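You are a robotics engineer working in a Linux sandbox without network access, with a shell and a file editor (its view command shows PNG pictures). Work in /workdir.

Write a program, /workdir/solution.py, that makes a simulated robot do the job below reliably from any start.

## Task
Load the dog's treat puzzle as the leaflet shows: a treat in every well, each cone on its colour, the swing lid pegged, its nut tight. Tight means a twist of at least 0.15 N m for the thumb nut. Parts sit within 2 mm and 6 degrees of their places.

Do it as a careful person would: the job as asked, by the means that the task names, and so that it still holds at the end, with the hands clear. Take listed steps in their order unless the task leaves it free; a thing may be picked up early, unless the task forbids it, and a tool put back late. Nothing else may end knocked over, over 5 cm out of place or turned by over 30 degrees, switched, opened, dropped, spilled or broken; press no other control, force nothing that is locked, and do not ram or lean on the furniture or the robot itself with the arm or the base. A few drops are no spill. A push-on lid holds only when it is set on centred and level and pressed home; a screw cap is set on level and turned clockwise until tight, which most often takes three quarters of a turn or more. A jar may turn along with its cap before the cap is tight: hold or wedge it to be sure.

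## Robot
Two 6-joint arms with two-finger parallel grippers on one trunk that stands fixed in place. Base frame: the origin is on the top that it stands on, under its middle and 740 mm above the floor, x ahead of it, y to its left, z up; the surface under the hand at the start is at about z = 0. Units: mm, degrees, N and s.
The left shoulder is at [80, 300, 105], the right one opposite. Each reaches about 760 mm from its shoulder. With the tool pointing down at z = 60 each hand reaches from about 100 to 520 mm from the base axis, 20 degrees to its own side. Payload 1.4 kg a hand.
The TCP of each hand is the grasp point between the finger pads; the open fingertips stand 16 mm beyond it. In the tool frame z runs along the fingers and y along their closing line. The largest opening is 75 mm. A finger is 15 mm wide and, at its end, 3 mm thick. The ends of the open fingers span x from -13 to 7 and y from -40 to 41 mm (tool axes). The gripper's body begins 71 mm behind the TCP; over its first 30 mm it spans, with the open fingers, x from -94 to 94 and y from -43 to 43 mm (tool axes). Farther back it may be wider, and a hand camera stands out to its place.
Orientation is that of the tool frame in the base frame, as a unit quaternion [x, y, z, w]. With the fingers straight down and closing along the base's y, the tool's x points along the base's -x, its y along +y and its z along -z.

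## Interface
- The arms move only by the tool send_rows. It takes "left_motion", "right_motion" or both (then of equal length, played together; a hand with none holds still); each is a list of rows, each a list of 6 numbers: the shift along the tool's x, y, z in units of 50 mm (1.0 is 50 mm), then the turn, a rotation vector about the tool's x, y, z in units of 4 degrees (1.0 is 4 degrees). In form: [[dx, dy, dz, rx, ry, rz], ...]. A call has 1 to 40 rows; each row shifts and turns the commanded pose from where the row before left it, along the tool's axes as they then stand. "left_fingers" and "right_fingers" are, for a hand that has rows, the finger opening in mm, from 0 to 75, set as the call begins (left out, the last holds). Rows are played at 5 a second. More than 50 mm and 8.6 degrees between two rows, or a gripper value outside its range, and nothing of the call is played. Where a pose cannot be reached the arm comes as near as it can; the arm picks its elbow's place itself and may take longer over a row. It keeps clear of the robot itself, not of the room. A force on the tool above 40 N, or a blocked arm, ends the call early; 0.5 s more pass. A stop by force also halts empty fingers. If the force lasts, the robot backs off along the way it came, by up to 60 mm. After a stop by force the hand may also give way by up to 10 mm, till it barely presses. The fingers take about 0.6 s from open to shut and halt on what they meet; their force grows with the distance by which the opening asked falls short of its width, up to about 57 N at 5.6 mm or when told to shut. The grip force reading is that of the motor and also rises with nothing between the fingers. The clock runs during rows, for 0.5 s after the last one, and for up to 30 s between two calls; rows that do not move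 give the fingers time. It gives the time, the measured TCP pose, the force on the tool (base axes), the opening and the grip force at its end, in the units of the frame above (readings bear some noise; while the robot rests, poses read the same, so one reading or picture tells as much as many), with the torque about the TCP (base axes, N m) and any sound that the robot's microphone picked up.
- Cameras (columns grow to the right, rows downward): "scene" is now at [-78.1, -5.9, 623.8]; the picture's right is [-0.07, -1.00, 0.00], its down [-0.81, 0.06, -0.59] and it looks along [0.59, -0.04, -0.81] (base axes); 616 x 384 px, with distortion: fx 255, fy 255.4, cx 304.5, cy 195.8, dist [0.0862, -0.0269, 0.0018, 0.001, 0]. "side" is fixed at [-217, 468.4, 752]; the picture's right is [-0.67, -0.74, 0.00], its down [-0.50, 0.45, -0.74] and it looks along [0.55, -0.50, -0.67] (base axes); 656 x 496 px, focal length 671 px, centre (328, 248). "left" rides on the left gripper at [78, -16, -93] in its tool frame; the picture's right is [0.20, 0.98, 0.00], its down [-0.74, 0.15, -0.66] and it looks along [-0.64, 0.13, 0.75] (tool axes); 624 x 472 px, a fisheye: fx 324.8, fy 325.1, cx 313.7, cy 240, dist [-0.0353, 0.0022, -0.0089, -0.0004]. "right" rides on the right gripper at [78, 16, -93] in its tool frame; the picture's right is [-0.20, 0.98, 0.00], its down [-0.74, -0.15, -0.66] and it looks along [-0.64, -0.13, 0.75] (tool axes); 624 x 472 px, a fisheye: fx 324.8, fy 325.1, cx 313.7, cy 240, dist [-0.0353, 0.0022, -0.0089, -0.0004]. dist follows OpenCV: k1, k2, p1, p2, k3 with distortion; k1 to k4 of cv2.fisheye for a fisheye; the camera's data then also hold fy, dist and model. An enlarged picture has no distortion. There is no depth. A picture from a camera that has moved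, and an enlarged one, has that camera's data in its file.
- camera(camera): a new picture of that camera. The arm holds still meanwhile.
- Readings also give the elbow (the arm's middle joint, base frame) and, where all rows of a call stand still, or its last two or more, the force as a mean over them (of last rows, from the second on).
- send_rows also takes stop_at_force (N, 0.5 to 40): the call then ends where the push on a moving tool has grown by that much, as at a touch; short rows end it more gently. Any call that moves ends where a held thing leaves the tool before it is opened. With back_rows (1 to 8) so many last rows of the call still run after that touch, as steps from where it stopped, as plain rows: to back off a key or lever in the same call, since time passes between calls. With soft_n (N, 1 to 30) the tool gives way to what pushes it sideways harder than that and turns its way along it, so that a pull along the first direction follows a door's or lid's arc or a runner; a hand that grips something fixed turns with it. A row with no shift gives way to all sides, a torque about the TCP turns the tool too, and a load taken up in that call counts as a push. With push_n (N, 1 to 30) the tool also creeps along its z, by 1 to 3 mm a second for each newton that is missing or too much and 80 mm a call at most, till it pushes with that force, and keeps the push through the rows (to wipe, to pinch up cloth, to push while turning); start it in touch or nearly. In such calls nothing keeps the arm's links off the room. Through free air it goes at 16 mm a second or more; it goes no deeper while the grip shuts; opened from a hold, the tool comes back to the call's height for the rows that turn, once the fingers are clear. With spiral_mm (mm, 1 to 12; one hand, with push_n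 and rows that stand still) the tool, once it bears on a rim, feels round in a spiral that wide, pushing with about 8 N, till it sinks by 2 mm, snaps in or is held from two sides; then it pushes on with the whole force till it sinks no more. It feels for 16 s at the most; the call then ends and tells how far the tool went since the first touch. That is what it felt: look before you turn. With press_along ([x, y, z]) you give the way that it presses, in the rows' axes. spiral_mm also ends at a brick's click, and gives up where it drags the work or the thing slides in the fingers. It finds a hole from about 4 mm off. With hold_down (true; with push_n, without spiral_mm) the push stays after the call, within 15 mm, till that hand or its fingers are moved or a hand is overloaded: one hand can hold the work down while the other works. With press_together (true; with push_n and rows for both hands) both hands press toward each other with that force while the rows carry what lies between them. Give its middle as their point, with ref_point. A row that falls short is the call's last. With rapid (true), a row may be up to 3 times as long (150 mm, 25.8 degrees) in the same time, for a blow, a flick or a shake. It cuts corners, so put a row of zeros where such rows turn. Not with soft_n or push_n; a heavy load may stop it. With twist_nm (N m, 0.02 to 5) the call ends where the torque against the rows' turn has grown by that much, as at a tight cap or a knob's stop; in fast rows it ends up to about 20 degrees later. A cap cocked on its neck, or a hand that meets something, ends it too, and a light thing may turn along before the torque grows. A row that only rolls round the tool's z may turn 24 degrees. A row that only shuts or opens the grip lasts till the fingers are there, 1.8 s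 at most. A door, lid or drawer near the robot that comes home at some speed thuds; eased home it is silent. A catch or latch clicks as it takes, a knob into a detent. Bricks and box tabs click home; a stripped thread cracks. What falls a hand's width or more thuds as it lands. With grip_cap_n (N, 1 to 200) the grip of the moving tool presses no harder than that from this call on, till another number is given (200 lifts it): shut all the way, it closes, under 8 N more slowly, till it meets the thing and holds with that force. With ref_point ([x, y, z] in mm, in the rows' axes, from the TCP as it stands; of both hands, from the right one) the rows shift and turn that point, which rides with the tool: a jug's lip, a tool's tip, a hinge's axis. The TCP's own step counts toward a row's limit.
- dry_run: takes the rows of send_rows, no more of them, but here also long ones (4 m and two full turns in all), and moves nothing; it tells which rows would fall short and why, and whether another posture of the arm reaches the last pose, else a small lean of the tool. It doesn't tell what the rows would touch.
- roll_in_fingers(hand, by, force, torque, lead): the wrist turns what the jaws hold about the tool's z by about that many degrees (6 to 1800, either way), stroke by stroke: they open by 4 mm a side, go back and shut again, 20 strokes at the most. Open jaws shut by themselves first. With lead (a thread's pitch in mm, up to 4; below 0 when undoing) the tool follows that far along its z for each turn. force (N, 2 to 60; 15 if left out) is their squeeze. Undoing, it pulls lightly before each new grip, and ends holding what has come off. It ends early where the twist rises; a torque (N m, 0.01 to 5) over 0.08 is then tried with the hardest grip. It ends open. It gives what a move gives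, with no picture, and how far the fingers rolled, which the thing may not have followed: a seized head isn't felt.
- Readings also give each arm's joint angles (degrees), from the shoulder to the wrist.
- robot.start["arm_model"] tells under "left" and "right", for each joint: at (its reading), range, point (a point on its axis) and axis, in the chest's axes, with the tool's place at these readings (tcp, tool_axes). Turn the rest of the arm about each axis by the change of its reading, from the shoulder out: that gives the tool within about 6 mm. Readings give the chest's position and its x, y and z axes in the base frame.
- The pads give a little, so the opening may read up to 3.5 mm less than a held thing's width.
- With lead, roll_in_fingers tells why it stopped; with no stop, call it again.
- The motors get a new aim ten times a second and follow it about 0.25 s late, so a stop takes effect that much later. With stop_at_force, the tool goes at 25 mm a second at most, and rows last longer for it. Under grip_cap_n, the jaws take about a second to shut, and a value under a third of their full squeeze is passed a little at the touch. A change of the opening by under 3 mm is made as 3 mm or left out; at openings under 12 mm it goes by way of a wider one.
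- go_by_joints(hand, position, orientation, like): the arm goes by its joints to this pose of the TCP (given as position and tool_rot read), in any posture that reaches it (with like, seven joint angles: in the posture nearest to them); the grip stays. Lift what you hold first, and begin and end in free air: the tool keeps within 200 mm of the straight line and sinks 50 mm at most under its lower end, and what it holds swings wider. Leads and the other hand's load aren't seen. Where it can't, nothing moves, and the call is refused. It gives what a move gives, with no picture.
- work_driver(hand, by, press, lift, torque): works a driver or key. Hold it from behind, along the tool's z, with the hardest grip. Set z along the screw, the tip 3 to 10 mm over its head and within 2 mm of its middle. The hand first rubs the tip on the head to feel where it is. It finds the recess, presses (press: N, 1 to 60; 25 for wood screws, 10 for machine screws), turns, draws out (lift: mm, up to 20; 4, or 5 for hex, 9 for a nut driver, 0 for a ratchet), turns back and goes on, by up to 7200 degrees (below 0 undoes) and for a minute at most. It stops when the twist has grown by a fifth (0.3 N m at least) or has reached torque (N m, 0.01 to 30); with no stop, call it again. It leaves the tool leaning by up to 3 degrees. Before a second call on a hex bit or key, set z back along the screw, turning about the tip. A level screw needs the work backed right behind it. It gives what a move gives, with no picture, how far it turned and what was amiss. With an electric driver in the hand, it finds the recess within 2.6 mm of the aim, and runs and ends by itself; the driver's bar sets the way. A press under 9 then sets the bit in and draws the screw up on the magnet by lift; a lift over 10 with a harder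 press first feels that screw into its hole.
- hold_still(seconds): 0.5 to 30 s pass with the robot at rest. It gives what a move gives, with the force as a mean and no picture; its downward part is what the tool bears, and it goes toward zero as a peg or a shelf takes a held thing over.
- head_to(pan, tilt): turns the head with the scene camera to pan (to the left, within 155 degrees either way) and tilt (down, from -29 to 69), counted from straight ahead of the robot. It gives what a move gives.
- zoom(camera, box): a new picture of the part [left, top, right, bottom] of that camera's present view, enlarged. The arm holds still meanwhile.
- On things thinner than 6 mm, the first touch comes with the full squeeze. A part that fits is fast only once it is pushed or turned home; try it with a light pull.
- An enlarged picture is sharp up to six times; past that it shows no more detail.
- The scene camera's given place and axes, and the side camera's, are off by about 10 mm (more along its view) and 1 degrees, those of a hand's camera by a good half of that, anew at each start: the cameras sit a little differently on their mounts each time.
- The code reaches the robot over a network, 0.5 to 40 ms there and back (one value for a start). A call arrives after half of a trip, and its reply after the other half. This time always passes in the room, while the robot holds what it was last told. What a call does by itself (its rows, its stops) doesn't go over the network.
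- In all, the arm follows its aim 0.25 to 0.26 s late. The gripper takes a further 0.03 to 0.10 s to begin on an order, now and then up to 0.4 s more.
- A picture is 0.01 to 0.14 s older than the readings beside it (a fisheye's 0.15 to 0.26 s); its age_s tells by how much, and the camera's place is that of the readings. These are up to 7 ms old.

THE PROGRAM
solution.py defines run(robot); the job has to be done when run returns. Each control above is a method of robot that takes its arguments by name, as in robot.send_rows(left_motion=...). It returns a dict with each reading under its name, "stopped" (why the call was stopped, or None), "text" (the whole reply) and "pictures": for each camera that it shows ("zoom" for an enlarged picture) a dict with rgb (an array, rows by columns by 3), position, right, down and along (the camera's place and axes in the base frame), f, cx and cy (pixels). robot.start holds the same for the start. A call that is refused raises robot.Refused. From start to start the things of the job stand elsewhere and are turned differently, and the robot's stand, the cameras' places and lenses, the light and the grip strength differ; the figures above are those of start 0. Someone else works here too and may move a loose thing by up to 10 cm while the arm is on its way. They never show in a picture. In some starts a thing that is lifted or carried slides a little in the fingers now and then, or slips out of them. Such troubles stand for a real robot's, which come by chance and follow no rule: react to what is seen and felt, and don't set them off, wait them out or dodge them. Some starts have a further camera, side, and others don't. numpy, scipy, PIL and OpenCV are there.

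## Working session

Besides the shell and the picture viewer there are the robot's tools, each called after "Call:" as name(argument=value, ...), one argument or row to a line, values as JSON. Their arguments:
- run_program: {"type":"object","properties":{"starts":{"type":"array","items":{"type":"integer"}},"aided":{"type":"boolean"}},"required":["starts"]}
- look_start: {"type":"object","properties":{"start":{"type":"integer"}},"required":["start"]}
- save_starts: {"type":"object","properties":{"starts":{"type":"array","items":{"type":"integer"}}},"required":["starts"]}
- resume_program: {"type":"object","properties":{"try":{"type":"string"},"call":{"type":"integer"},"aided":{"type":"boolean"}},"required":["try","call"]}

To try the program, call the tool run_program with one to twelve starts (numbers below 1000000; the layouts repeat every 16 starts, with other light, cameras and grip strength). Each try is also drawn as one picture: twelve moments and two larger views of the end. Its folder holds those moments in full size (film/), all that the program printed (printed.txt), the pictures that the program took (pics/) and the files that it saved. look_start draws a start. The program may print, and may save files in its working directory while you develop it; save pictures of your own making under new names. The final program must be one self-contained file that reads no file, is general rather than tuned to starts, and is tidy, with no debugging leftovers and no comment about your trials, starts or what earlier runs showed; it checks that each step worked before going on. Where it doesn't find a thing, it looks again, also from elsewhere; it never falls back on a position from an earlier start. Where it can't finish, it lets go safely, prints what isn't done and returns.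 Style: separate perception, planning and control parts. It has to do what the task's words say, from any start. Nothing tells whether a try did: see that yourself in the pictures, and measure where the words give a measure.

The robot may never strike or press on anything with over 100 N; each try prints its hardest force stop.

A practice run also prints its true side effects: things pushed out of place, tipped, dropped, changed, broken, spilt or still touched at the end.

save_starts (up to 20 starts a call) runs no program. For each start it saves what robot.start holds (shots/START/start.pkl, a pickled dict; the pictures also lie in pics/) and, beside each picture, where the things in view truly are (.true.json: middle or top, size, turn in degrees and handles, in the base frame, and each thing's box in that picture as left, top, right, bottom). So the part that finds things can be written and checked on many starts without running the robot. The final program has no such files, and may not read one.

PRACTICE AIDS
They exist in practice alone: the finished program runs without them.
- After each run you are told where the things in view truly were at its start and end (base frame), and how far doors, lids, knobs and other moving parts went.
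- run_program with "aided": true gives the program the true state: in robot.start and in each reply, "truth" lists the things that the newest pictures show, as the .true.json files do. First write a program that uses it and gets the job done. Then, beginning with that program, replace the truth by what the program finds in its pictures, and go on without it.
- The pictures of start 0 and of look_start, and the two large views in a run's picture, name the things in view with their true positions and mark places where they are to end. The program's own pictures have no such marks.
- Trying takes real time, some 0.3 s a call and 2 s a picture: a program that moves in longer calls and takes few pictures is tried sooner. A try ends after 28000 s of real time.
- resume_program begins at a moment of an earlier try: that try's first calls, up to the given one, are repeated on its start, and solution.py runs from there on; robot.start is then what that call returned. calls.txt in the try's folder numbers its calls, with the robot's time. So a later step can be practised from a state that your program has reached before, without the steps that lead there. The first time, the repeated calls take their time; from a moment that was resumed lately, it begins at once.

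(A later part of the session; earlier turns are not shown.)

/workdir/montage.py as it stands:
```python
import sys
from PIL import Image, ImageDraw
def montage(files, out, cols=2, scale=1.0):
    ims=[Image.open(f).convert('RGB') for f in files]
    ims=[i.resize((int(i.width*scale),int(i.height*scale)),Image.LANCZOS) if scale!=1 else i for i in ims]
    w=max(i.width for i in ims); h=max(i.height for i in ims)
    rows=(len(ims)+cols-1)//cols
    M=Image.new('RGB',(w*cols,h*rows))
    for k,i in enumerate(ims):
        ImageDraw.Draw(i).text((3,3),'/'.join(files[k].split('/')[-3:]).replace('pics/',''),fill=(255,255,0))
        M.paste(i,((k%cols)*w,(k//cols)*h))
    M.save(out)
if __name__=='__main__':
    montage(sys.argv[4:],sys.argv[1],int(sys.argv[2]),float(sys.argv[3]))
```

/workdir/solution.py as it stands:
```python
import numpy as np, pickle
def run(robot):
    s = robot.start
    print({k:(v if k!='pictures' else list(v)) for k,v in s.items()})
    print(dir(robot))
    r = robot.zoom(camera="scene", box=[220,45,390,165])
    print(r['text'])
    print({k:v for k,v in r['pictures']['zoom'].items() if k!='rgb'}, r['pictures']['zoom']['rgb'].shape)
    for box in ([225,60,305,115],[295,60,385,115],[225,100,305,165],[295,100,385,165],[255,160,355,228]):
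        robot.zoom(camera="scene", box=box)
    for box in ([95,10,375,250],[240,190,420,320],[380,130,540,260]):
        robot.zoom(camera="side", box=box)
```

View /workdir/tmp/m.png

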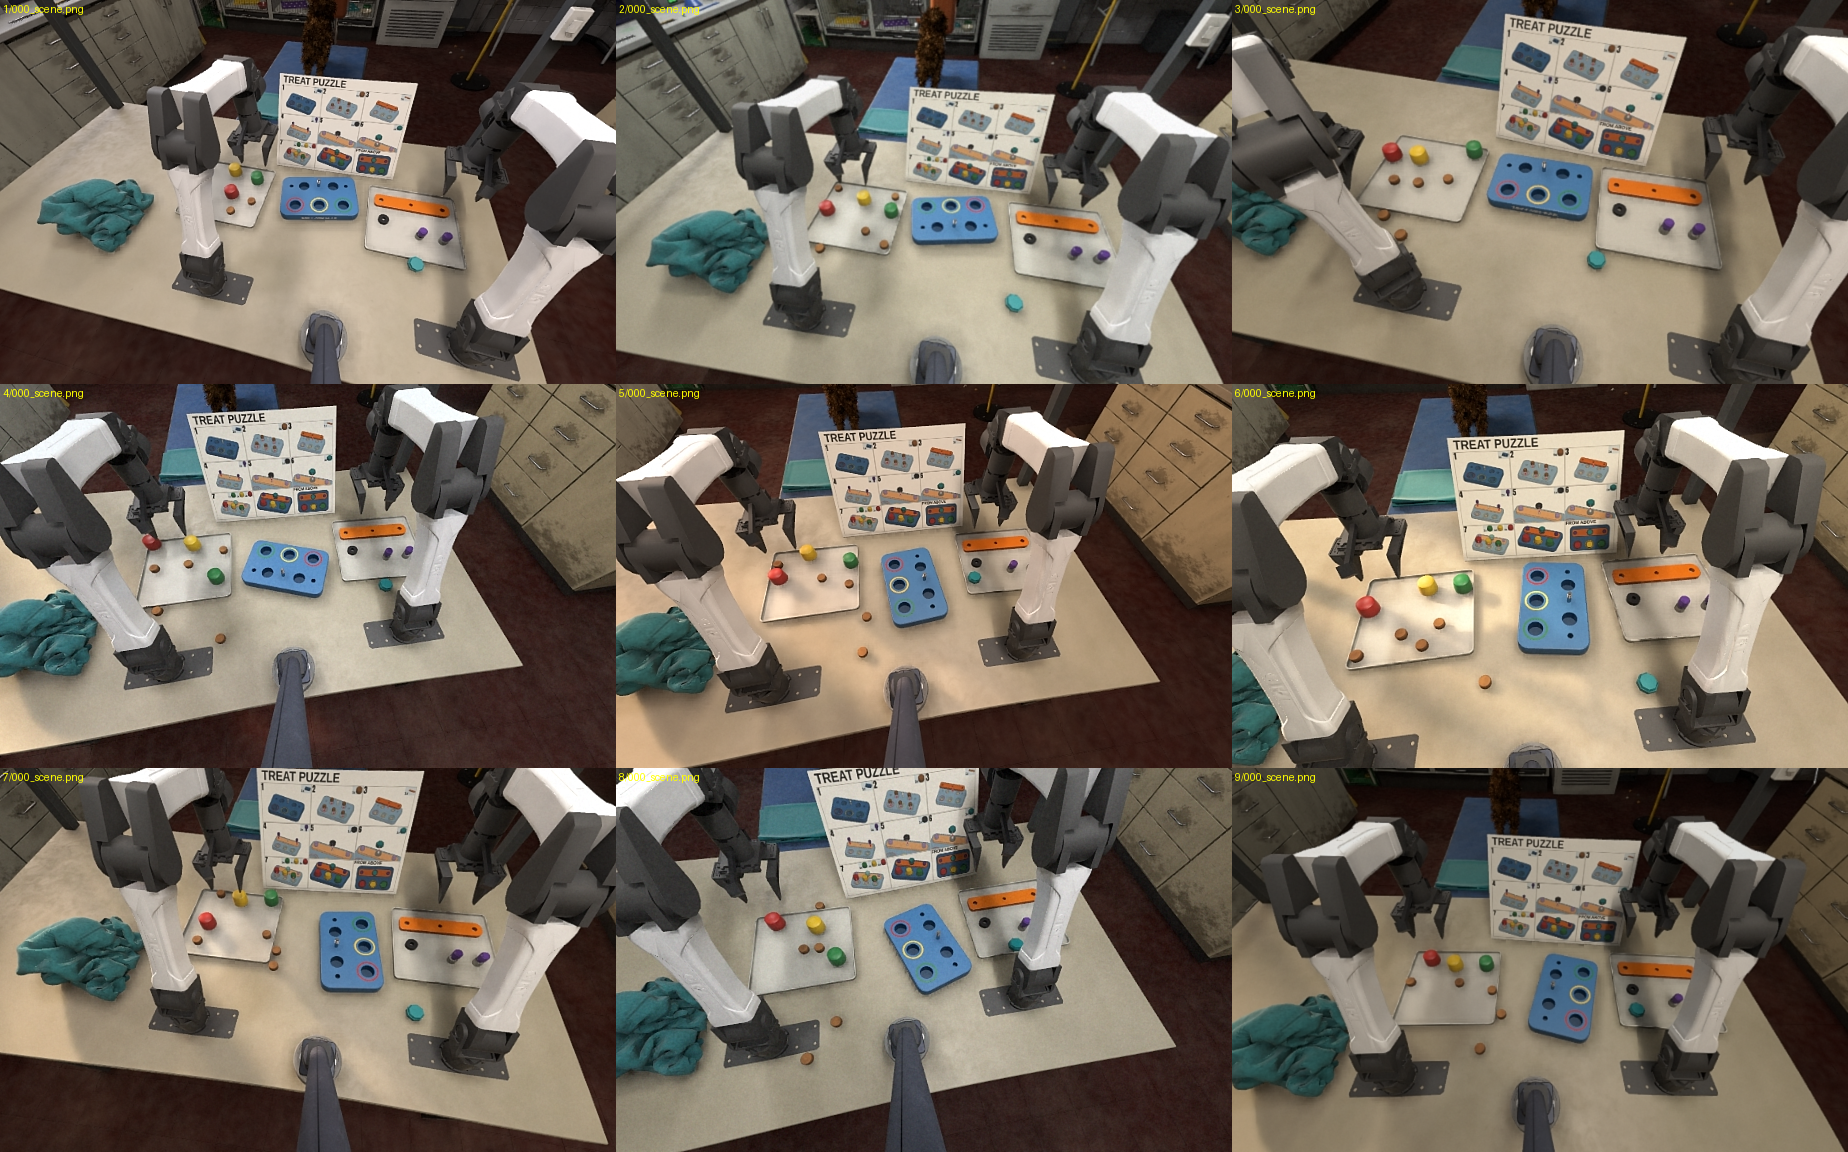

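View /workdir/tmp/m2.png

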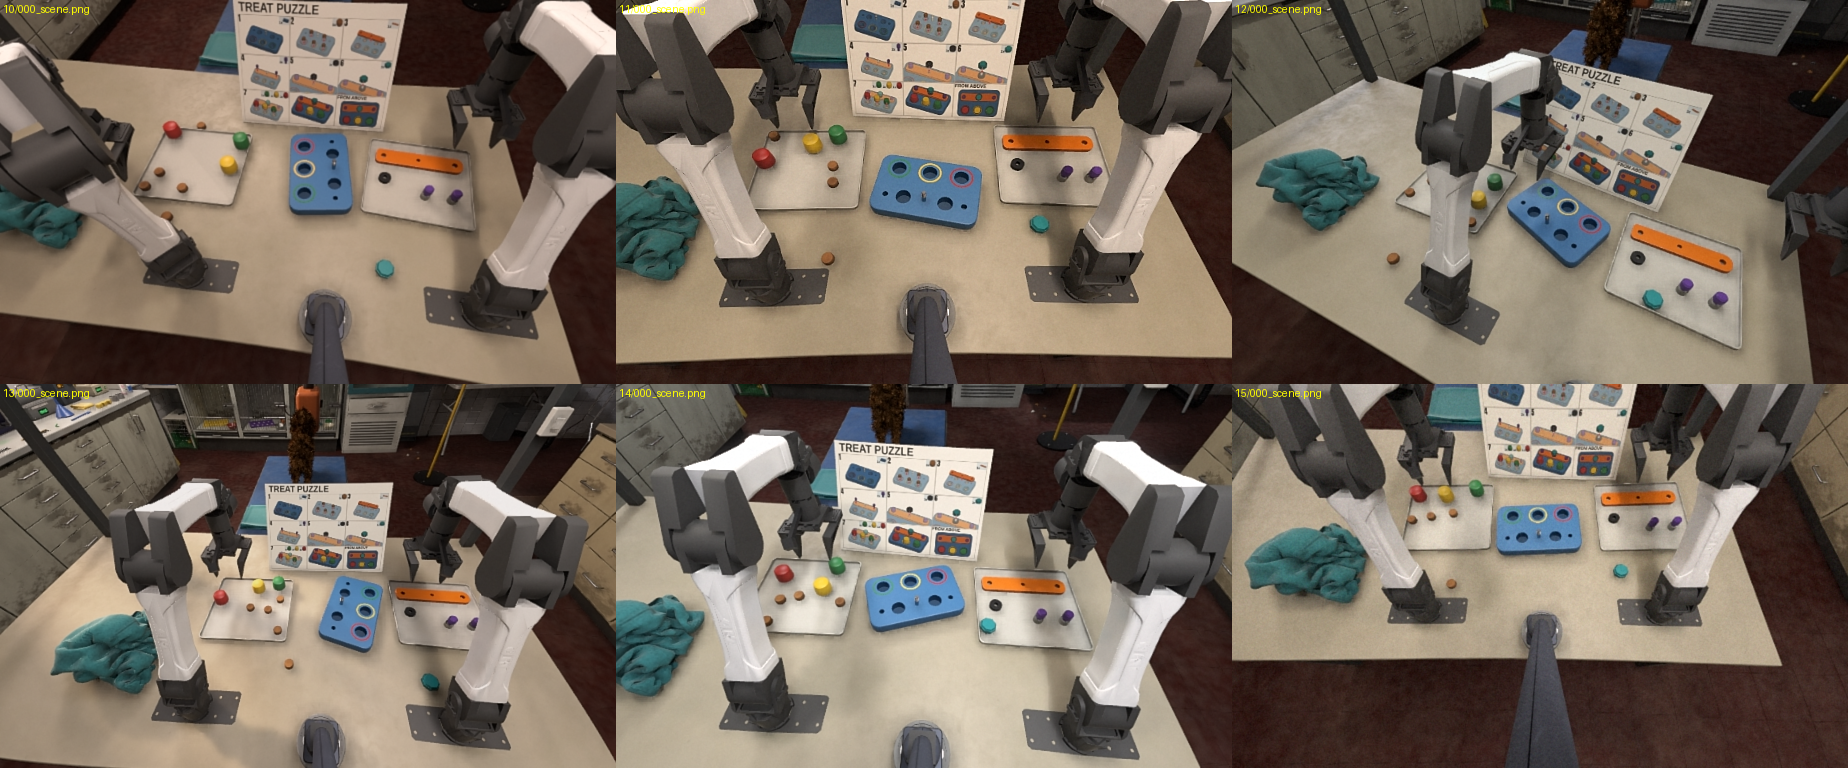

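```bash
cd /workdir; python3 - <<'EOF'
import json,glob,pickle
for s in range(16):
    T={}
    for c in ('scene','side','left','right'):
        try:
            for t in json.load(open(f'shots/{s}/pics/000_{c}.true.json'))['things']:
                T[(t['name'],tuple(t['centre']))]=t
        except FileNotFoundError: pass
    st=pickle.load(open(f'shots/{s}/start.pkl','rb'))
    print('START',s,len(st['pictures']),st['left_position'],st['right_position'],st['head pan, tilt'],st['pictures']['scene']['f'])
    for k in sorted(T):
        t=T[k]
        n=t['name'].replace('hiding cone','').replace('round dog ','').replace('treat puzzle parts ','').replace('locking ','').replace('puzzle ','').strip()
        ex={kk:v for kk,v in t.items() if kk not in('name','centre','size','yaw','tilt','foot_top_z','box')}
        print(n,','.join(str(int(x)) for x in t['centre']),('y%d'%t['yaw']) if n in('board','tray','swing lid') else '', ('TILT%s'%t.get('tilt')) if t.get('tilt') else '',ex or '',end='; ')
    print()
EOF
```

```text
START 0 4 [397.2, 296.1, 104.9] [399.1, -296.4, 121.6] [-4.2, 53.9] 255.0
green 444,267,24   ; peg 290,-438,25   ; peg 297,-377,25   ; board 373,-61,33 y75  ; red 412,329,24   ; treat 176,90,8   ; treat 258,191,12   ; treat 276,318,12   ; treat 347,158,12   ; treat 353,327,12   ; spacer ring 343,-281,9   ; swing lid 404,-368,10 y-96  ; thumb nut 263,-272,15   ; tray 344,-362,9 y-96  ; tray 357,244,6 y-85  ; yellow 367,262,24   ; 
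START 1 4 [398.0, 296.5, 124.1] [396.6, -296.4, 126.1] [13.3, 53.3] 234.6
green 412,305,24   ; peg 313,-288,25   ; peg 313,-226,25   ; board 381,82,33 y-78  ; red 336,366,24   ; treat 151,400,8   ; treat 273,345,12   ; treat 279,498,12   ; treat 322,294,12   ; treat 352,487,12   ; spacer ring 348,-127,9   ; swing lid 418,-207,10 y-90  ; thumb nut 222,-210,13  TILT13 ; tray 350,385,6 y-90  ; tray 358,-207,9 y-90  ; yellow 431,393,24   ; 
START 2 4 [398.2, 296.3, 110.1] [399.5, -296.5, 116.9] [8.0, 49.4] 243.1
green 365,179,24   ; peg 302,-392,25   ; peg 302,-330,25   ; board 366,-10,33 y101  ; red 346,377,24   ; treat 220,348,8   ; treat 254,173,12   ; treat 290,239,12   ; treat 433,182,12   ; treat 441,381,12   ; spacer ring 338,-230,9   ; swing lid 408,-311,10 y-90  ; thumb nut 153,-168,11   ; tray 348,-310,9 y-90  ; tray 351,279,6 y-92  ; yellow 402,277,24   ; 
START 3 4 [202.7, 519.5, 111.4] [398.7, -296.5, 119.1] [11.6, 54.1] 307.3
green 445,290,24   ; peg 310,-203,25   ; peg 311,-265,25   ; board 370,92,33 y-90  ; red 389,493,24  TILT2 ; treat 175,371,8   ; treat 215,431,8   ; treat 314,455,12   ; treat 318,394,12   ; treat 344,327,12   ; spacer ring 343,-103,9   ; swing lid 414,-181,10 y-89  ; teal t-shirt 184,696,46   {'corners': [[279.0, 616.0, 5.0], [302.0, 742.0, 10.0], [98.0, 783.0, 68.0], [82.0, 601.0, 15.0]], 'top_z': 141.0, 'own_corners': [[141.0, 598.0, 2.0], [160.0, 630.0, 1.0], [224.0, 600.0, 30.0], [209.0, 600.0, 4.0]], 'lies_open': 0.13, 'neck': [205.0, 755.0, 79.0]}; thumb nut 202,-60,11   ; tray 354,-182,9 y-89  ; yellow 395,423,24   ; 
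START 4 4 [397.6, 296.3, 112.2] [398.6, -296.3, 118.8] [-7.6, 61.4] 231.0
green 293,195,24   ; peg 289,-392,25   ; peg 293,-330,25   ; board 295,-14,33 y70  ; red 449,394,25  TILT3 ; treat 109,181,8   ; treat 214,352,8   ; treat 356,380,12   ; treat 358,283,12   ; treat 397,179,12   ; spacer ring 334,-232,9   ; swing lid 399,-316,10 y-94  ; thumb nut 194,-296,11   ; tray 339,-313,9 y-94  ; tray 350,285,6 y-90  ; yellow 428,272,24   ; 
START 5 4 [398.0, 296.6, 112.9] [397.9, -296.0, 119.6] [-9.3, 57.8] 240.4
green 392,126,24  TILT2 ; peg 293,-428,25   ; peg 296,-366,25   ; board 281,-54,33 y-175  ; red 363,332,24   ; treat 107,99,8   ; treat 202,86,8   ; treat 315,133,12   ; treat 348,213,12   ; treat 417,345,12   ; spacer ring 336,-268,9   ; swing lid 402,-351,10 y-93  ; thumb nut 279,-244,15   ; tray 342,-348,9 y-93  ; tray 350,235,6 y-90  ; yellow 441,255,24   ; 
START 6 4 [392.6, 296.4, 114.3] [397.9, -296.4, 119.5] [-6.1, 53.4] 305.1
green 418,138,24   ; peg 305,-437,25   ; peg 305,-375,25   ; board 338,-79,33 y173  ; red 373,349,24  TILT2 ; treat 172,82,8   ; treat 258,350,12   ; treat 267,218,12   ; treat 299,267,12   ; treat 317,187,12   ; spacer ring 340,-275,9   ; swing lid 410,-355,10 y-90  ; thumb nut 138,-240,11   ; tray 350,-355,9 y-90  ; tray 353,240,6 y-88  ; yellow 421,223,24   ; 
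START 7 4 [398.1, 296.5, 104.2] [402.8, -296.2, 133.0] [8.4, 59.9] 255.9
green 446,189,24  TILT2 ; peg 305,-387,25   ; peg 305,-325,25   ; board 297,-55,33 y7  ; red 334,351,24   ; treat 224,141,8   ; treat 272,142,8   ; treat 275,365,12   ; treat 320,179,12   ; treat 453,351,12   ; spacer ring 340,-225,9   ; swing lid 410,-305,10 y-90  ; thumb nut 142,-218,11   ; tray 350,-305,9 y-90  ; tray 350,285,6 y-90  ; yellow 432,282,24   ; 
START 8 4 [397.1, 296.9, 112.4] [398.8, -296.8, 118.7] [-10.9, 64.8] 250.2
green 246,148,24   ; peg 255,-437,25   ; peg 255,-375,25   ; board 239,-91,33 y-162  ; red 385,306,24   ; treat 9,224,8   ; treat 78,159,8   ; treat 288,195,12   ; treat 291,235,12   ; treat 433,192,8   ; spacer ring 290,-275,9   ; swing lid 360,-355,10 y-90  ; thumb nut 200,-334,15  TILT4 ; tray 300,-355,9 y-90  ; tray 300,235,6 y-90  ; yellow 355,199,24   ; 
START 9 4 [397.6, 295.9, 112.1] [398.5, -296.1, 118.9] [-1.5, 53.8] 248.0
green 362,144,24   ; peg 240,-435,25   ; peg 243,-373,25   ; board 264,-82,33 y-14  ; red 380,306,24   ; treat 119,133,8   ; treat 208,89,8   ; treat 278,121,12   ; treat 303,215,12   ; treat 306,349,12   ; spacer ring 284,-275,9   ; swing lid 349,-359,10 y-93  ; thumb nut 219,-268,15   ; tray 290,-356,9 y-93  ; tray 300,235,6 y-90  ; yellow 362,235,24   ; 
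START 10 4 [222.9, 509.6, 110.6] [399.3, -296.6, 118.5] [8.4, 59.3] 281.5
green 428,277,24  TILT2 ; peg 310,-282,25   ; peg 315,-220,25   ; board 354,47,33 y-172  ; red 445,483,24   ; treat 182,404,8   ; treat 259,490,12   ; treat 265,394,12   ; treat 306,471,12   ; treat 485,416,8   ; spacer ring 359,-124,9   ; swing lid 421,-210,10 y-95  ; teal t-shirt 184,696,46   {'corners': [[279.0, 616.0, 5.0], [302.0, 742.0, 10.0], [98.0, 783.0, 68.0], [82.0, 601.0, 15.0]], 'top_z': 141.0, 'own_corners': [[141.0, 598.0, 2.0], [160.0, 630.0, 1.0], [224.0, 600.0, 30.0], [209.0, 600.0, 4.0]], 'lies_open': 0.13, 'neck': [205.0, 755.0, 79.0]}; thumb nut 117,-120,11   ; tray 362,-205,9 y-95  ; yellow 342,290,24   ; 
START 11 4 [397.6, 296.5, 112.2] [398.3, -296.7, 119.1] [-0.3, 59.9] 291.1
green 440,225,24   ; peg 302,-390,25   ; peg 306,-328,25   ; board 271,-5,33 y78  ; red 364,394,24  TILT2 ; treat 113,205,8   ; treat 141,333,8   ; treat 300,221,12   ; treat 349,228,12   ; treat 448,394,12   ; spacer ring 347,-230,9   ; swing lid 412,-314,10 y-93  ; thumb nut 183,-248,11   ; tray 350,285,6 y-90  ; tray 352,-311,9 y-93  ; yellow 412,285,24   ; 
START 12 4 [396.1, 296.8, 112.2] [398.8, -296.5, 118.7] [24.5, 49.4] 291.8
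green 394,394,24   ; peg 305,-187,25   ; peg 305,-125,25   ; board 357,187,33 y68  ; red 407,568,24   ; treat 94,488,8   ; treat 255,383,12   ; treat 268,593,12   ; treat 330,569,12   ; treat 335,485,12   ; spacer ring 340,-25,9   ; swing lid 410,-105,10 y-90  ; thumb nut 253,-73,15   ; tray 347,486,6 y-89  ; tray 350,-105,9 y-90  ; yellow 318,400,24   ; 
START 13 4 [397.7, 296.9, 112.0] [398.4, -296.6, 118.8] [4.4, 48.6] 229.1
green 438,154,24   ; peg 315,-434,25   ; peg 317,-372,25   ; board 346,-93,33 y-17  ; red 368,337,24   ; treat 167,89,8   ; treat 264,134,12   ; treat 336,176,12   ; treat 342,235,12   ; treat 379,142,12   ; spacer ring 355,-273,9   ; swing lid 422,-355,10 y-92  ; thumb nut 147,-270,11   ; tray 350,235,6 y-90  ; tray 362,-353,9 y-92  ; yellow 421,222,24   ; 
START 14 4 [398.5, 296.4, 112.3] [398.7, -296.4, 118.9] [3.8, 51.3] 276.5
green 437,268,24   ; peg 305,-337,25   ; peg 305,-275,25   ; board 349,41,33 y107  ; red 400,405,24   ; treat 149,408,8   ; treat 258,399,12   ; treat 323,234,12   ; treat 323,390,12   ; treat 337,346,12   ; spacer ring 340,-175,9   ; swing lid 410,-255,10 y-90  ; thumb nut 274,-148,15   ; tray 350,-255,9 y-90  ; tray 350,335,6 y-90  ; yellow 362,288,24   ; 
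START 15 4 [397.3, 296.5, 109.0] [400.3, -296.2, 116.4] [0.9, 68.1] 235.7
green 451,209,24   ; peg 314,-318,25   ; peg 316,-380,25   ; board 305,11,33 y93  ; red 426,387,24   ; treat 133,249,8   ; treat 339,395,12   ; treat 353,340,12   ; treat 365,276,12   ; spacer ring 348,-217,9   ; swing lid 419,-296,10 y-89  ; thumb nut 171,-217,11   ; treat leaflet 605,-33,133   ; tray 359,-297,9 y-89  ; tray 359,285,6 y-88  ; yellow 426,301,24   ; 
```

Call:
look_start(
  start=1,
)

```text
time_s: 0.0
left_position: [398.0, 296.5, 124.1]
left_tool_rot: [0.0, 1.0, -0.003, -0.01]
left_ft_force: [-0.7, -1.0, -0.2]
left_moment: [-0.01, 0.01, -0.01]
left_gripper_width: 74.9
left_grasp_force: 0.1
left_joint angles: [0.4, 25.9, 0.0, 73.1, 82.1, 89.6, 0.4]
left_elbow: [194.9, 299.0, 343.0]
right_position: [396.6, -296.4, 126.1]
right_tool_rot: [-0.002, 1.0, 0.004, -0.017]
right_ft_force: [0.9, 0.9, 0.4]
right_moment: [-0.01, 0.01, -0.01]
right_gripper_width: 74.9
right_grasp_force: 0.0
right_joint angles: [0.4, 26.5, 0.0, 72.0, 83.5, 89.5, 0.2]
right_elbow: [198.0, -298.9, 341.1]
chest position: [-0.0, -0.0, 105.0]
chest axes: [[1.0, 0.0, 0.0], [0.0, 1.0, 0.0], [0.0, 0.0, 1.0]]
head pan, tilt: [13.3, 53.3]
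pictures: runs/003_start1/pics/000_scene.png, runs/003_start1/pics/000_right.png, runs/003_start1/pics/000_left.png, runs/003_start1/pics/000_side.png
```

```bash
cd /workdir; python3 montage.py tmp/m.png 2 1 runs/003_start1/pics/000_{scene,side,left,right}.png; python3 - <<'EOF'
import pickle,json
st=pickle.load(open('shots/15/start.pkl','rb'))
for c,p in st['pictures'].items(): print(c,{k:v for k,v in p.items() if k!='rgb'},p['rgb'].shape)
import glob
for s in range(16):
  st=pickle.load(open(f'shots/{s}/start.pkl','rb'))
  print(s,[ (c,p['f'],p['cx'],p['cy'],p['rgb'].shape[:2]) for c,p in st['pictures'].items()], st['pictures']['side']['position'])
for f in glob.glob('shots/*/pics/*.true.json'):
  for t in json.load(open(f))['things']:
    if 'leaflet' in t['name']: print(f,t)
EOF
```

```text
scene {'position': array([-97.5,   1. , 605.8]), 'right': array([ 0.0152, -0.9999,  0.    ]), 'down': array([-0.9276, -0.0141, -0.3734]), 'along': array([ 0.3733,  0.0057, -0.9277]), 'f': 235.7, 'cx': 304.5, 'cy': 195.8, 'fy': 236.1, 'dist': array([ 0.0862, -0.0269,  0.0018,  0.001 ,  0.    ]), 'model': 'radial', 'age_s': 0.015} (384, 616, 3)
right {'position': array([ 324.8, -281.3,  211.6]), 'right': array([2.071e-01, 9.783e-01, 8.000e-04]), 'down': array([ 0.7541, -0.1602,  0.637 ]), 'along': array([ 0.6233, -0.1313, -0.7708]), 'f': 324.8, 'cx': 313.7, 'cy': 240.0, 'fy': 325.1, 'dist': array([-0.0353,  0.0022, -0.0089, -0.0004]), 'model': 'fisheye', 'age_s': 0.238} (472, 624, 3)
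left {'position': array([320.7, 280.5, 204.2]), 'right': array([-2.025e-01,  9.793e-01, -6.000e-04]), 'down': array([0.7525, 0.156 , 0.6399]), 'along': array([ 0.6267,  0.1291, -0.7685]), 'f': 324.8, 'cx': 313.7, 'cy': 240.0, 'fy': 325.1, 'dist': array([-0.0353,  0.0022, -0.0089, -0.0004]), 'model': 'fisheye', 'age_s': 0.231} (472, 624, 3)
side {'position': array([-221.5, -425.4,  909.8]), 'right': array([ 0.6055, -0.7958,  0.    ]), 'down': array([-0.6193, -0.4712, -0.628 ]), 'along': array([ 0.4998,  0.3803, -0.7782]), 'f': 681.4, 'cx': 328.0, 'cy': 248.0, 'age_s': 0.041} (496, 656, 3)
0 [('scene', 255.0, 304.5, 195.8, (384, 616)), ('right', 324.8, 313.7, 240.0, (472, 624)), ('left', 324.8, 313.7, 240.0, (472, 624)), ('side', 671.4, 328.0, 248.0, (496, 656))] [-217.   468.4  752. ]
1 [('scene', 234.6, 304.5, 195.8, (384, 616)), ('right', 324.8, 313.7, 240.0, (472, 624)), ('left', 324.8, 313.7, 240.0, (472, 624)), ('side', 681.4, 328.0, 248.0, (496, 656))] [1094.4  775.   840. ]
2 [('scene', 243.1, 304.5, 195.8, (384, 616)), ('right', 324.8, 313.7, 240.0, (472, 624)), ('left', 324.8, 313.7, 240.0, (472, 624)), ('side', 681.4, 328.0, 248.0, (496, 656))] [-370.6 -714.7 1025.2]
3 [('scene', 307.3, 304.5, 195.8, (384, 616)), ('right', 324.8, 313.7, 240.0, (472, 624)), ('left', 324.8, 313.7, 240.0, (472, 624)), ('side', 530.5, 328.0, 248.0, (496, 656))] [847.  143.  851.7]
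4 [('scene', 231.0, 304.5, 195.8, (384, 616)), ('right', 324.8, 313.7, 240.0, (472, 624)), ('left', 324.8, 313.7, 240.0, (472, 624)), ('side', 630.5, 328.0, 248.0, (496, 656))] [ -25.1 -494.2  937.8]
5 [('scene', 240.4, 304.5, 195.8, (384, 616)), ('right', 324.8, 313.7, 240.0, (472, 624)), ('left', 324.8, 313.7, 240.0, (472, 624)), ('side', 681.4, 328.0, 248.0, (496, 656))] [-362.6  489.1  738.3]
6 [('scene', 305.1, 304.5, 195.8, (384, 616)), ('right', 324.8, 313.7, 240.0, (472, 624)), ('left', 324.8, 313.7, 240.0, (472, 624)), ('side', 681.4, 328.0, 248.0, (496, 656))] [-118.3  913.6  957.5]
7 [('scene', 255.9, 304.5, 195.8, (384, 616)), ('right', 324.8, 313.7, 240.0, (472, 624)), ('left', 324.8, 313.7, 240.0, (472, 624)), ('side', 681.4, 328.0, 248.0, (496, 656))] [-324.6  526.9 1170.5]
8 [('scene', 250.2, 304.5, 195.8, (384, 616)), ('right', 324.8, 313.7, 240.0, (472, 624)), ('left', 324.8, 313.7, 240.0, (472, 624)), ('side', 681.4, 328.0, 248.0, (496, 656))] [-507.4 -867.1 1005.8]
9 [('scene', 248.0, 304.5, 195.8, (384, 616)), ('right', 324.8, 313.7, 240.0, (472, 624)), ('left', 324.8, 313.7, 240.0, (472, 624)), ('side', 681.4, 328.0, 248.0, (496, 656))] [-410.  -690.3 1063. ]
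10 [('scene', 281.5, 304.5, 195.8, (384, 616)), ('right', 324.8, 313.7, 240.0, (472, 624)), ('left', 324.8, 313.7, 240.0, (472, 624)), ('side', 681.4, 328.0, 248.0, (496, 656))] [ -340.1 -1069.3  1210.3]
11 [('scene', 291.1, 304.5, 195.8, (384, 616)), ('right', 324.8, 313.7, 240.0, (472, 624)), ('left', 324.8, 313.7, 240.0, (472, 624)), ('side', 647.4, 328.0, 248.0, (496, 656))] [-270.9  644.3  725.8]
12 [('scene', 291.8, 304.5, 195.8, (384, 616)), ('right', 324.8, 313.7, 240.0, (472, 624)), ('left', 324.8, 313.7, 240.0, (472, 624)), ('side', 681.4, 328.0, 248.0, (496, 656))] [-296.  -366.2  698.9]
13 [('scene', 229.1, 304.5, 195.8, (384, 616)), ('right', 324.8, 313.7, 240.0, (472, 624)), ('left', 324.8, 313.7, 240.0, (472, 624)), ('side', 681.4, 328.0, 248.0, (496, 656))] [-307.8 -585.  1209.5]
14 [('scene', 276.5, 304.5, 195.8, (384, 616)), ('right', 324.8, 313.7, 240.0, (472, 624)), ('left', 324.8, 313.7, 240.0, (472, 624)), ('side', 571.5, 328.0, 248.0, (496, 656))] [  13.5 -558.2  809.4]
15 [('scene', 235.7, 304.5, 195.8, (384, 616)), ('right', 324.8, 313.7, 240.0, (472, 624)), ('left', 324.8, 313.7, 240.0, (472, 624)), ('side', 681.4, 328.0, 248.0, (496, 656))] [-221.5 -425.4  909.8]
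shots/15/pics/000_side.true.json {'name': 'treat puzzle leaflet', 'centre': [605.0, -33.0, 133.0], 'size': [420.0, 193.0, 265.0], 'yaw': -92.0, 'tilt': 0, 'foot_top_z': [0.0, 265.0], 'box': [310, 0, 591, 249]}
shots/15/pics/000_scene.true.json {'name': 'treat puzzle leaflet', 'centre': [605.0, -33.0, 133.0], 'size': [420.0, 193.0, 265.0], 'yaw': -92.0, 'tilt': 0, 'foot_top_z': [0.0, 265.0], 'box': [245, -3, 406, 96]}
shots/15/pics/000_right.true.json {'name': 'treat puzzle leaflet', 'centre': [605.0, -33.0, 133.0], 'size': [420.0, 193.0, 265.0], 'yaw': -92.0, 'tilt': 0, 'foot_top_z': [0.0, 265.0], 'box': [357, 219, 659, 584]}
shots/15/pics/000_left.true.json {'name': 'treat puzzle leaflet', 'centre': [605.0, -33.0, 133.0], 'size': [420.0, 193.0, 265.0], 'yaw': -92.0, 'tilt': 0, 'foot_top_z': [0.0, 265.0], 'box': [-30, 164, 228, 566]}
```

View /workdir/tmp/m.png

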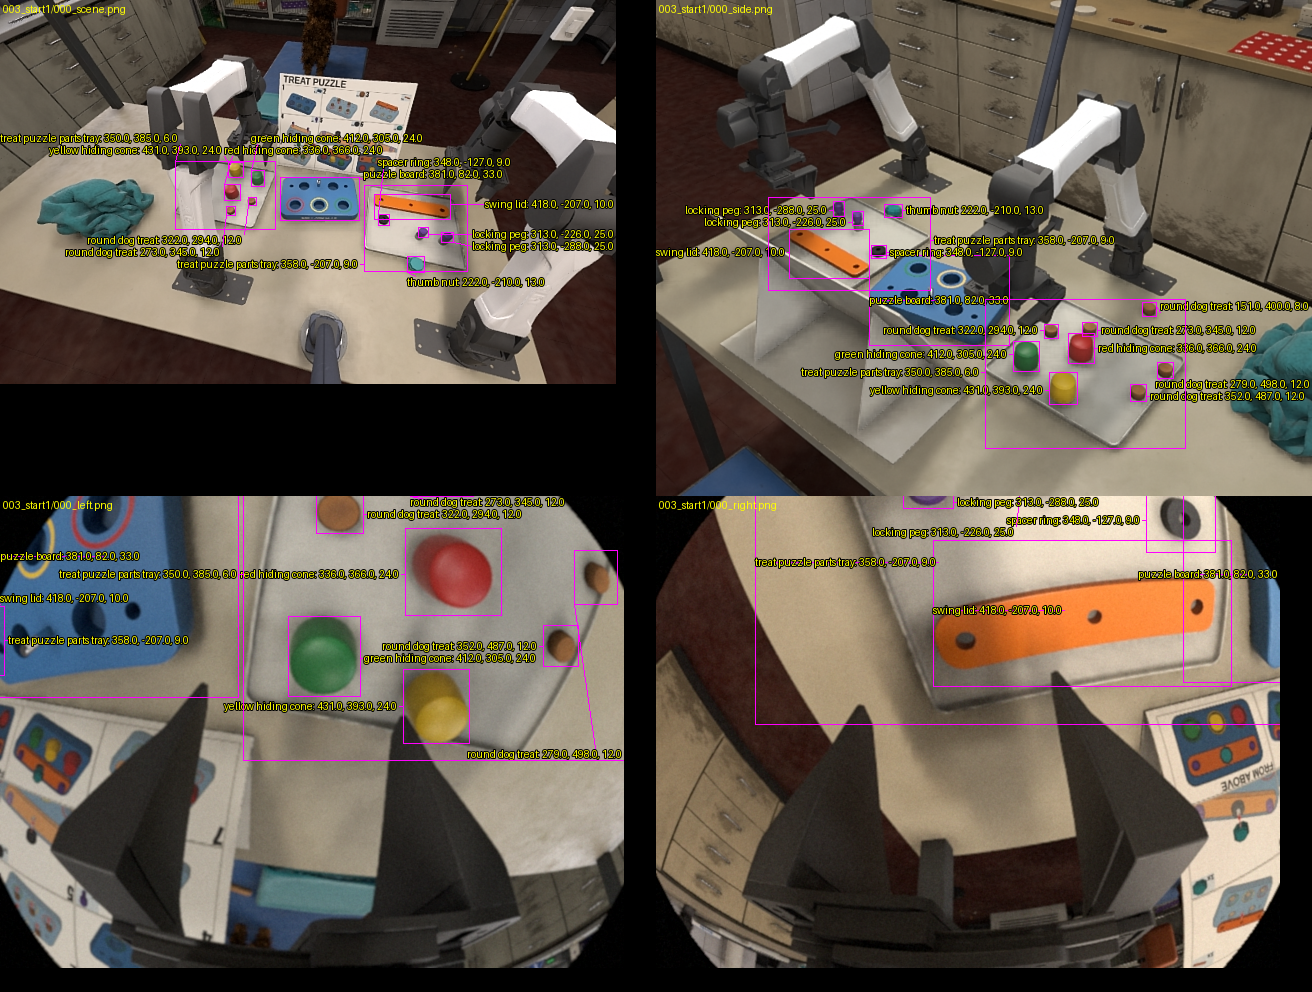

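```bash
cd /workdir; python3 montage.py tmp/m.png 4 0.7 shots/{2,3,4,5,6,7,8,9}/pics/000_{left,right}.png
```

```text
(no output)
```

View /workdir/tmp/m.png

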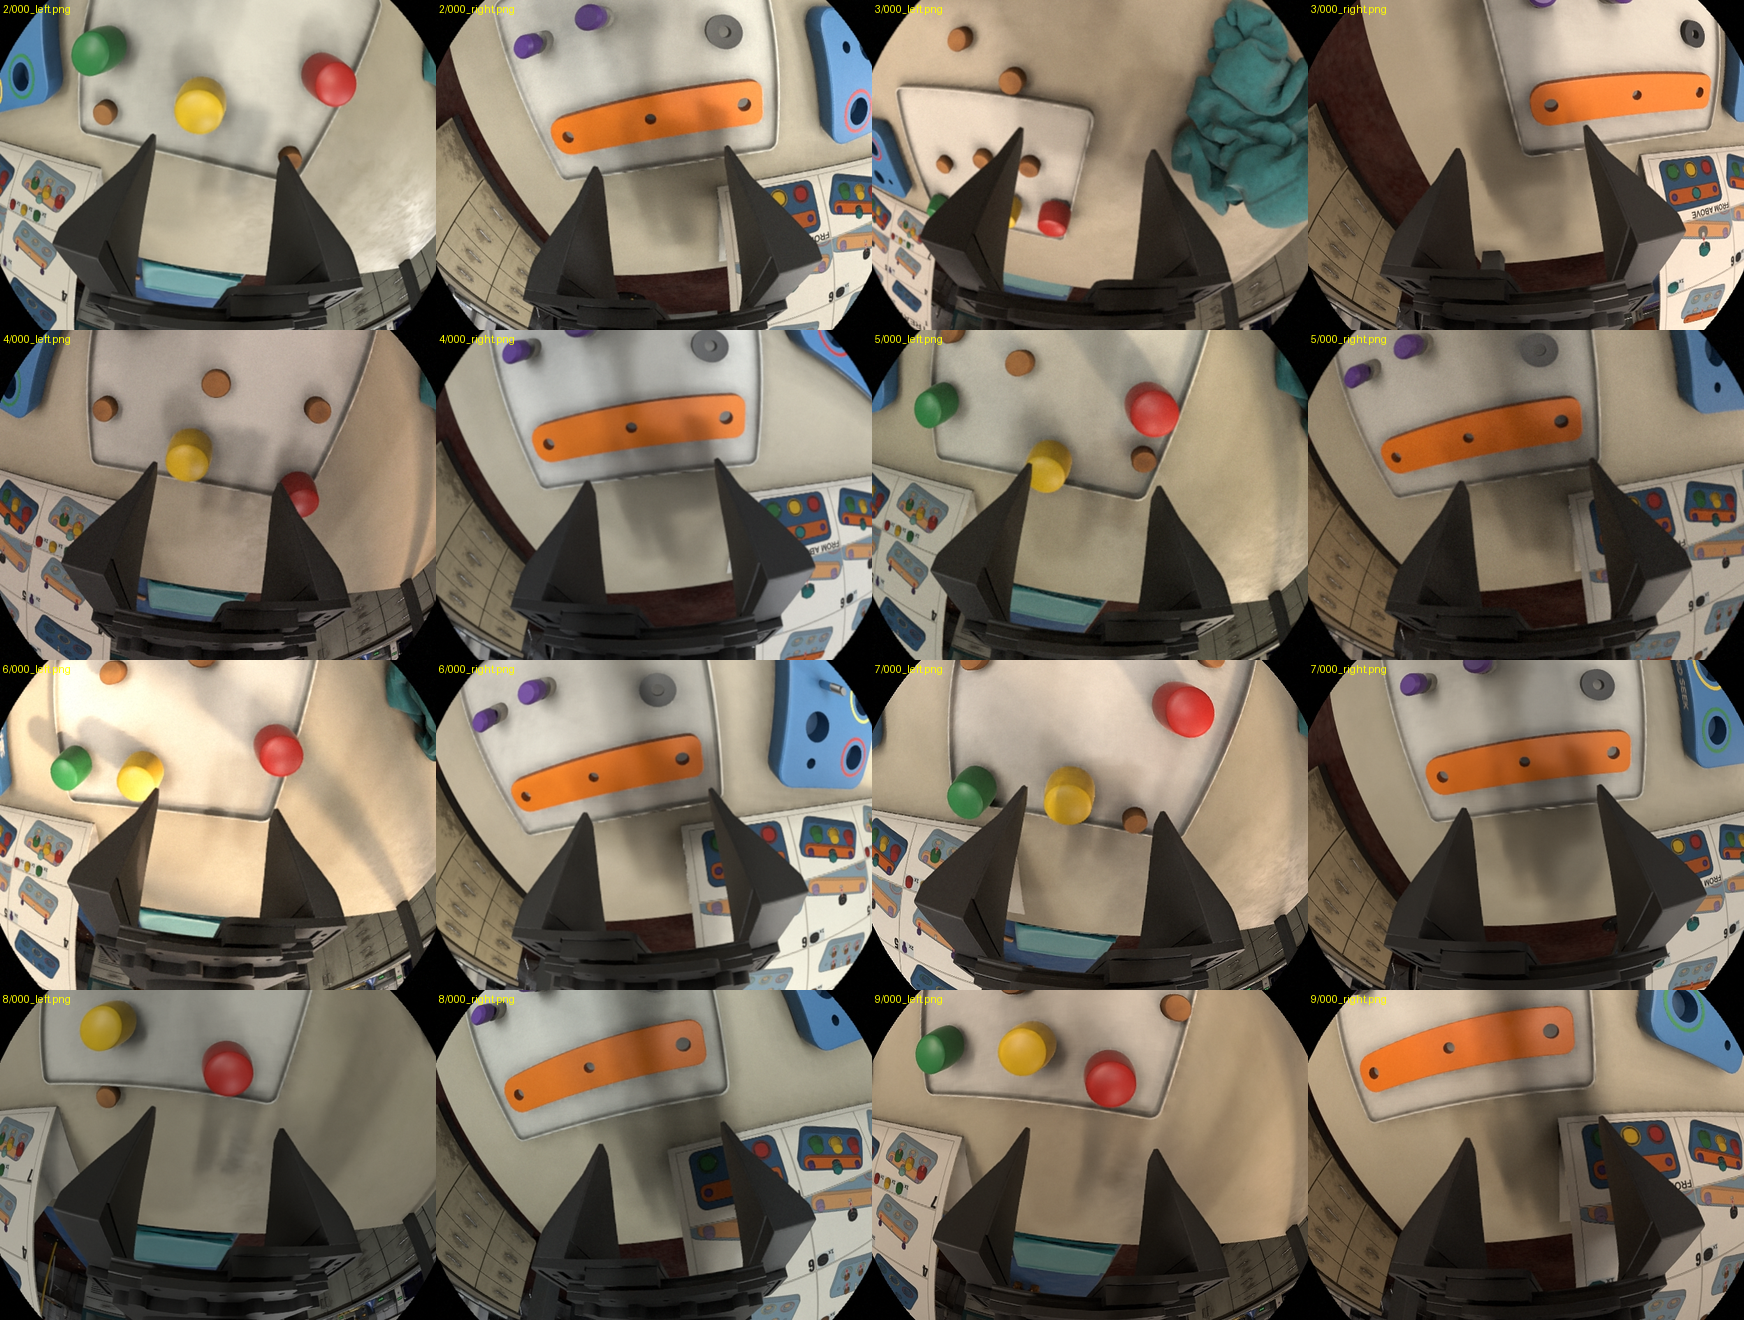

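```bash
cd /workdir; mkdir -p src exp; cat > src/base.py <<'EOF'
import numpy as np, pickle, cv2, time
from scipy.spatial.transform import Rotation as Rot
np.set_printoptions(precision=2, suppress=True, linewidth=160)
DOWN = np.diag([-1.0, 1.0, -1.0])
J = [0, 1, 3, 4, 5, 6]
def rotz(deg): return Rot.from_euler('z', deg, degrees=True).as_matrix()
def rotv(v): return Rot.from_rotvec(v, degrees=True).as_matrix()
def vec(R): return Rot.from_matrix(R).as_rotvec(degrees=True)
class Kin:
    def __init__(s, start, side):
        m = start['arm_model'][side]
        o = np.array(start['chest position'])
        s.at = np.array(m['at'])[J]; s.rng = np.array(m['range'])[J]
        s.pt = np.array(m['point'])[J] + o; s.ax = np.array(m['axis'])[J]
        s.ax /= np.linalg.norm(s.ax, axis=1)[:, None]
        s.tcp = np.array(m['tcp']) + o
        s.R0 = Rot.from_matrix(np.array(m['tool_axes']).T).as_matrix()
    def fk(s, q, full=False):
        R = np.eye(3); t = np.zeros(3); axs = []; pts = []
        for i in range(6):
            axs.append(R @ s.ax[i]); pts.append(R @ s.pt[i] + t)
            Ri = rotv(s.ax[i] * (q[i] - s.at[i]))
            t = t + R @ (s.pt[i] - Ri @ s.pt[i]); R = R @ Ri
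        p = R @ s.tcp + t
        return (p, R @ s.R0, np.array(axs), np.array(pts)) if full else (p, R @ s.R0)
    def ik(s, p, R, q=None):
        q = np.array(s.at if q is None else q, float)
        for it in range(60):
            pc, Rc, axs, pts = s.fk(q, True)
            e = np.r_[p - pc, 200 * np.radians(vec(R @ Rc.T))]
            if np.linalg.norm(e) < 0.02: break
            Jm = np.vstack([np.cross(axs, pc - pts).T, 200 * axs.T])
            d = np.degrees(np.linalg.solve(Jm.T @ Jm + 25 * np.eye(6), Jm.T @ e))
            q += d * min(1, 20 / np.abs(d).max())
        return q, np.linalg.norm(e)
    def margin(s, q): return np.minimum(q - s.rng[:, 0], s.rng[:, 1] - q)
def pose(r, side): return np.array(r[side + '_position']), Rot.from_quat(r[side + '_tool_rot']).as_matrix()
def rows_between(p0, R0, p1, R1, step=30., turn=7.):
    w = vec(R0.T @ R1)
    n = int(max(1, np.ceil(np.linalg.norm(p1 - p0) / step), np.ceil(np.linalg.norm(w) / turn)))
    rows = []
    for k in range(n):
        Rk = R0 @ rotv(w * k / n)
        rows.append(list(Rk.T @ (p1 - p0) / n / 50) + list(w / n / 4))
    return rows
EOF
cat > tmp/reach.py <<'EOF'
exec(open('src/base.py').read())
st=pickle.load(open('shots/0/start.pkl','rb'))
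K=Kin(st,'left')
print(K.pt,K.tcp)
print('j4 (limit 88) for straight down; rows z, cols radius from j1 axis')
rs=[100,130,160,200,250,300,350,400,450,500,550,600]
print('    ',rs)
for z in (15,40,70,100,130,160,200):
    out=[]
    for r in rs:
        q,e=K.ik(np.array([60+r,300,z]),DOWN)
        out.append('%d/%d/%d'%(q[1],q[2],q[3]) if e<1 else '--')
    print(z,out)
EOF
python3 tmp/reach.py
```

```text
[[ 60.1 300.   64. ]
 [ 80.1 299.8 104.9]
 [194.  299.  343.1]
 [446.2 297.3 344. ]
 [484.2 297.1 269.2]
 [444.  297.1 234.7]] [397.3 296.  104.7]
j4 (limit 88) for straight down; rows z, cols radius from j1 axis
     [100, 130, 160, 200, 250, 300, 350, 400, 450, 500, 550, 600]
15 ['-25/149/55', '-16/144/52', '-9/139/50', '0/130/49', '10/119/50', '20/106/53', '30/91/58', '41/72/65', '57/45/77', '--', '--', '--']
40 ['-27/144/62', '-19/140/59', '-11/134/57', '-2/126/55', '8/115/56', '18/102/58', '28/87/63', '40/68/70', '58/37/84', '--', '--', '--']
70 ['-28/138/70', '-21/134/66', '-13/129/64', '-4/121/62', '6/110/63', '16/97/65', '27/82/69', '40/62/77', '66/13/99', '--', '--', '--']
100 ['-29/131/77', '-21/127/74', '-14/123/71', '-5/115/70', '5/105/69', '15/92/72', '27/76/76', '41/53/84', '--', '--', '--', '--']
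130 ['-28/124/83', '-21/120/80', '-14/116/78', '-6/109/76', '4/98/76', '15/85/78', '27/68/83', '43/42/93', '--', '--', '--', '--']
160 ['-27/117/90', '-20/113/87', '-14/109/85', '-5/102/83', '5/91/83', '16/77/85', '29/59/91', '55/13/111', '--', '--', '--', '--']
200 ['-24/106/98', '-18/102/95', '-12/98/94', '-3/91/92', '7/79/93', '19/64/96', '35/40/104', '--', '--', '--', '--', '--']
```

```bash
cd /workdir; cat > exp/e1.py <<'EOF'
def run(robot):
    st=robot.start; side='right'; K=Kin(st,side)
    log=[]
    def rep(r,tag,pc=None,Rc=None):
        p,R=pose(r,side); q=np.array(r[side+'_joint angles'])[J]; pf,Rf=K.fk(q)
        print(tag,'t',r['time_s'],'p',p,'fk-p',pf-p,'err',None if pc is None else (p-pc,vec(R@Rc.T)),'F',r[side+'_ft_force'],'q',q,r['stopped'],list(r.get('pictures',{})))
    pc,Rc=pose(st,side)
    robot.zoom(camera='side',box=[340,0,500,150])
    for k in range(2):
        r=robot.send_rows(right_motion=[[0]*6]*3); rep(r,'zero',pc,Rc)
    print(r['text'])
    def go(p,R,tag,**kw):
        nonlocal pc,Rc
        r=robot.send_rows(right_motion=rows_between(pc,Rc,np.array(p,float),R),**kw); pc,Rc=np.array(p,float),R
        rep(r,tag,pc,Rc); return r
    r=go([330,-150,130],rotz(30)@DOWN,'a')
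    r=robot.send_rows(right_motion=[[0]*6]*3); rep(r,'zero',pc,Rc)
    r=robot.hold_still(seconds=1); rep(r,'still',pc,Rc)
    r=go([390,-70,110],rotz(35)@DOWN,'b')
    robot.camera(camera='right')
    robot.zoom(camera='side',box=[220,60,420,260])
    for d in ([1,0,0],[1,0,0],[1,0,0],[1,0,0],[-1,0,0],[-1,0,0],[-1,0,0],[-1,0,0],[0,2,0],[0,2,0],[0,2,0],[0,-2,0],[0,-2,0],[0,-2,0],[0,0,-2],[0,0,-2],[0,0,-2],[0,0,2],[0,0,2],[0,0,2]):
        r=go(pc+d,Rc,str(d))
    r=go([390,-70,90],rotz(35)@DOWN,'c')
    robot.camera(camera='right')
    r=go([390,-70,90],rotz(-30)@DOWN,'d',right_fingers=25)
    robot.camera(camera='right')
    robot.zoom(camera='side',box=[220,60,420,260])
    r=go([360,-70,90],rotz(100)@DOWN,'e',right_fingers=0)
    robot.camera(camera='right')
    robot.zoom(camera='side',box=[220,60,420,260])
    robot.zoom(camera='right',box=[230,140,390,280])
    print(robot.dry_run(right_motion=[[0,4,0,0,0,0]])['text'])
EOF
cat src/base.py exp/e1.py > solution.py
```

```text
(no output)
```

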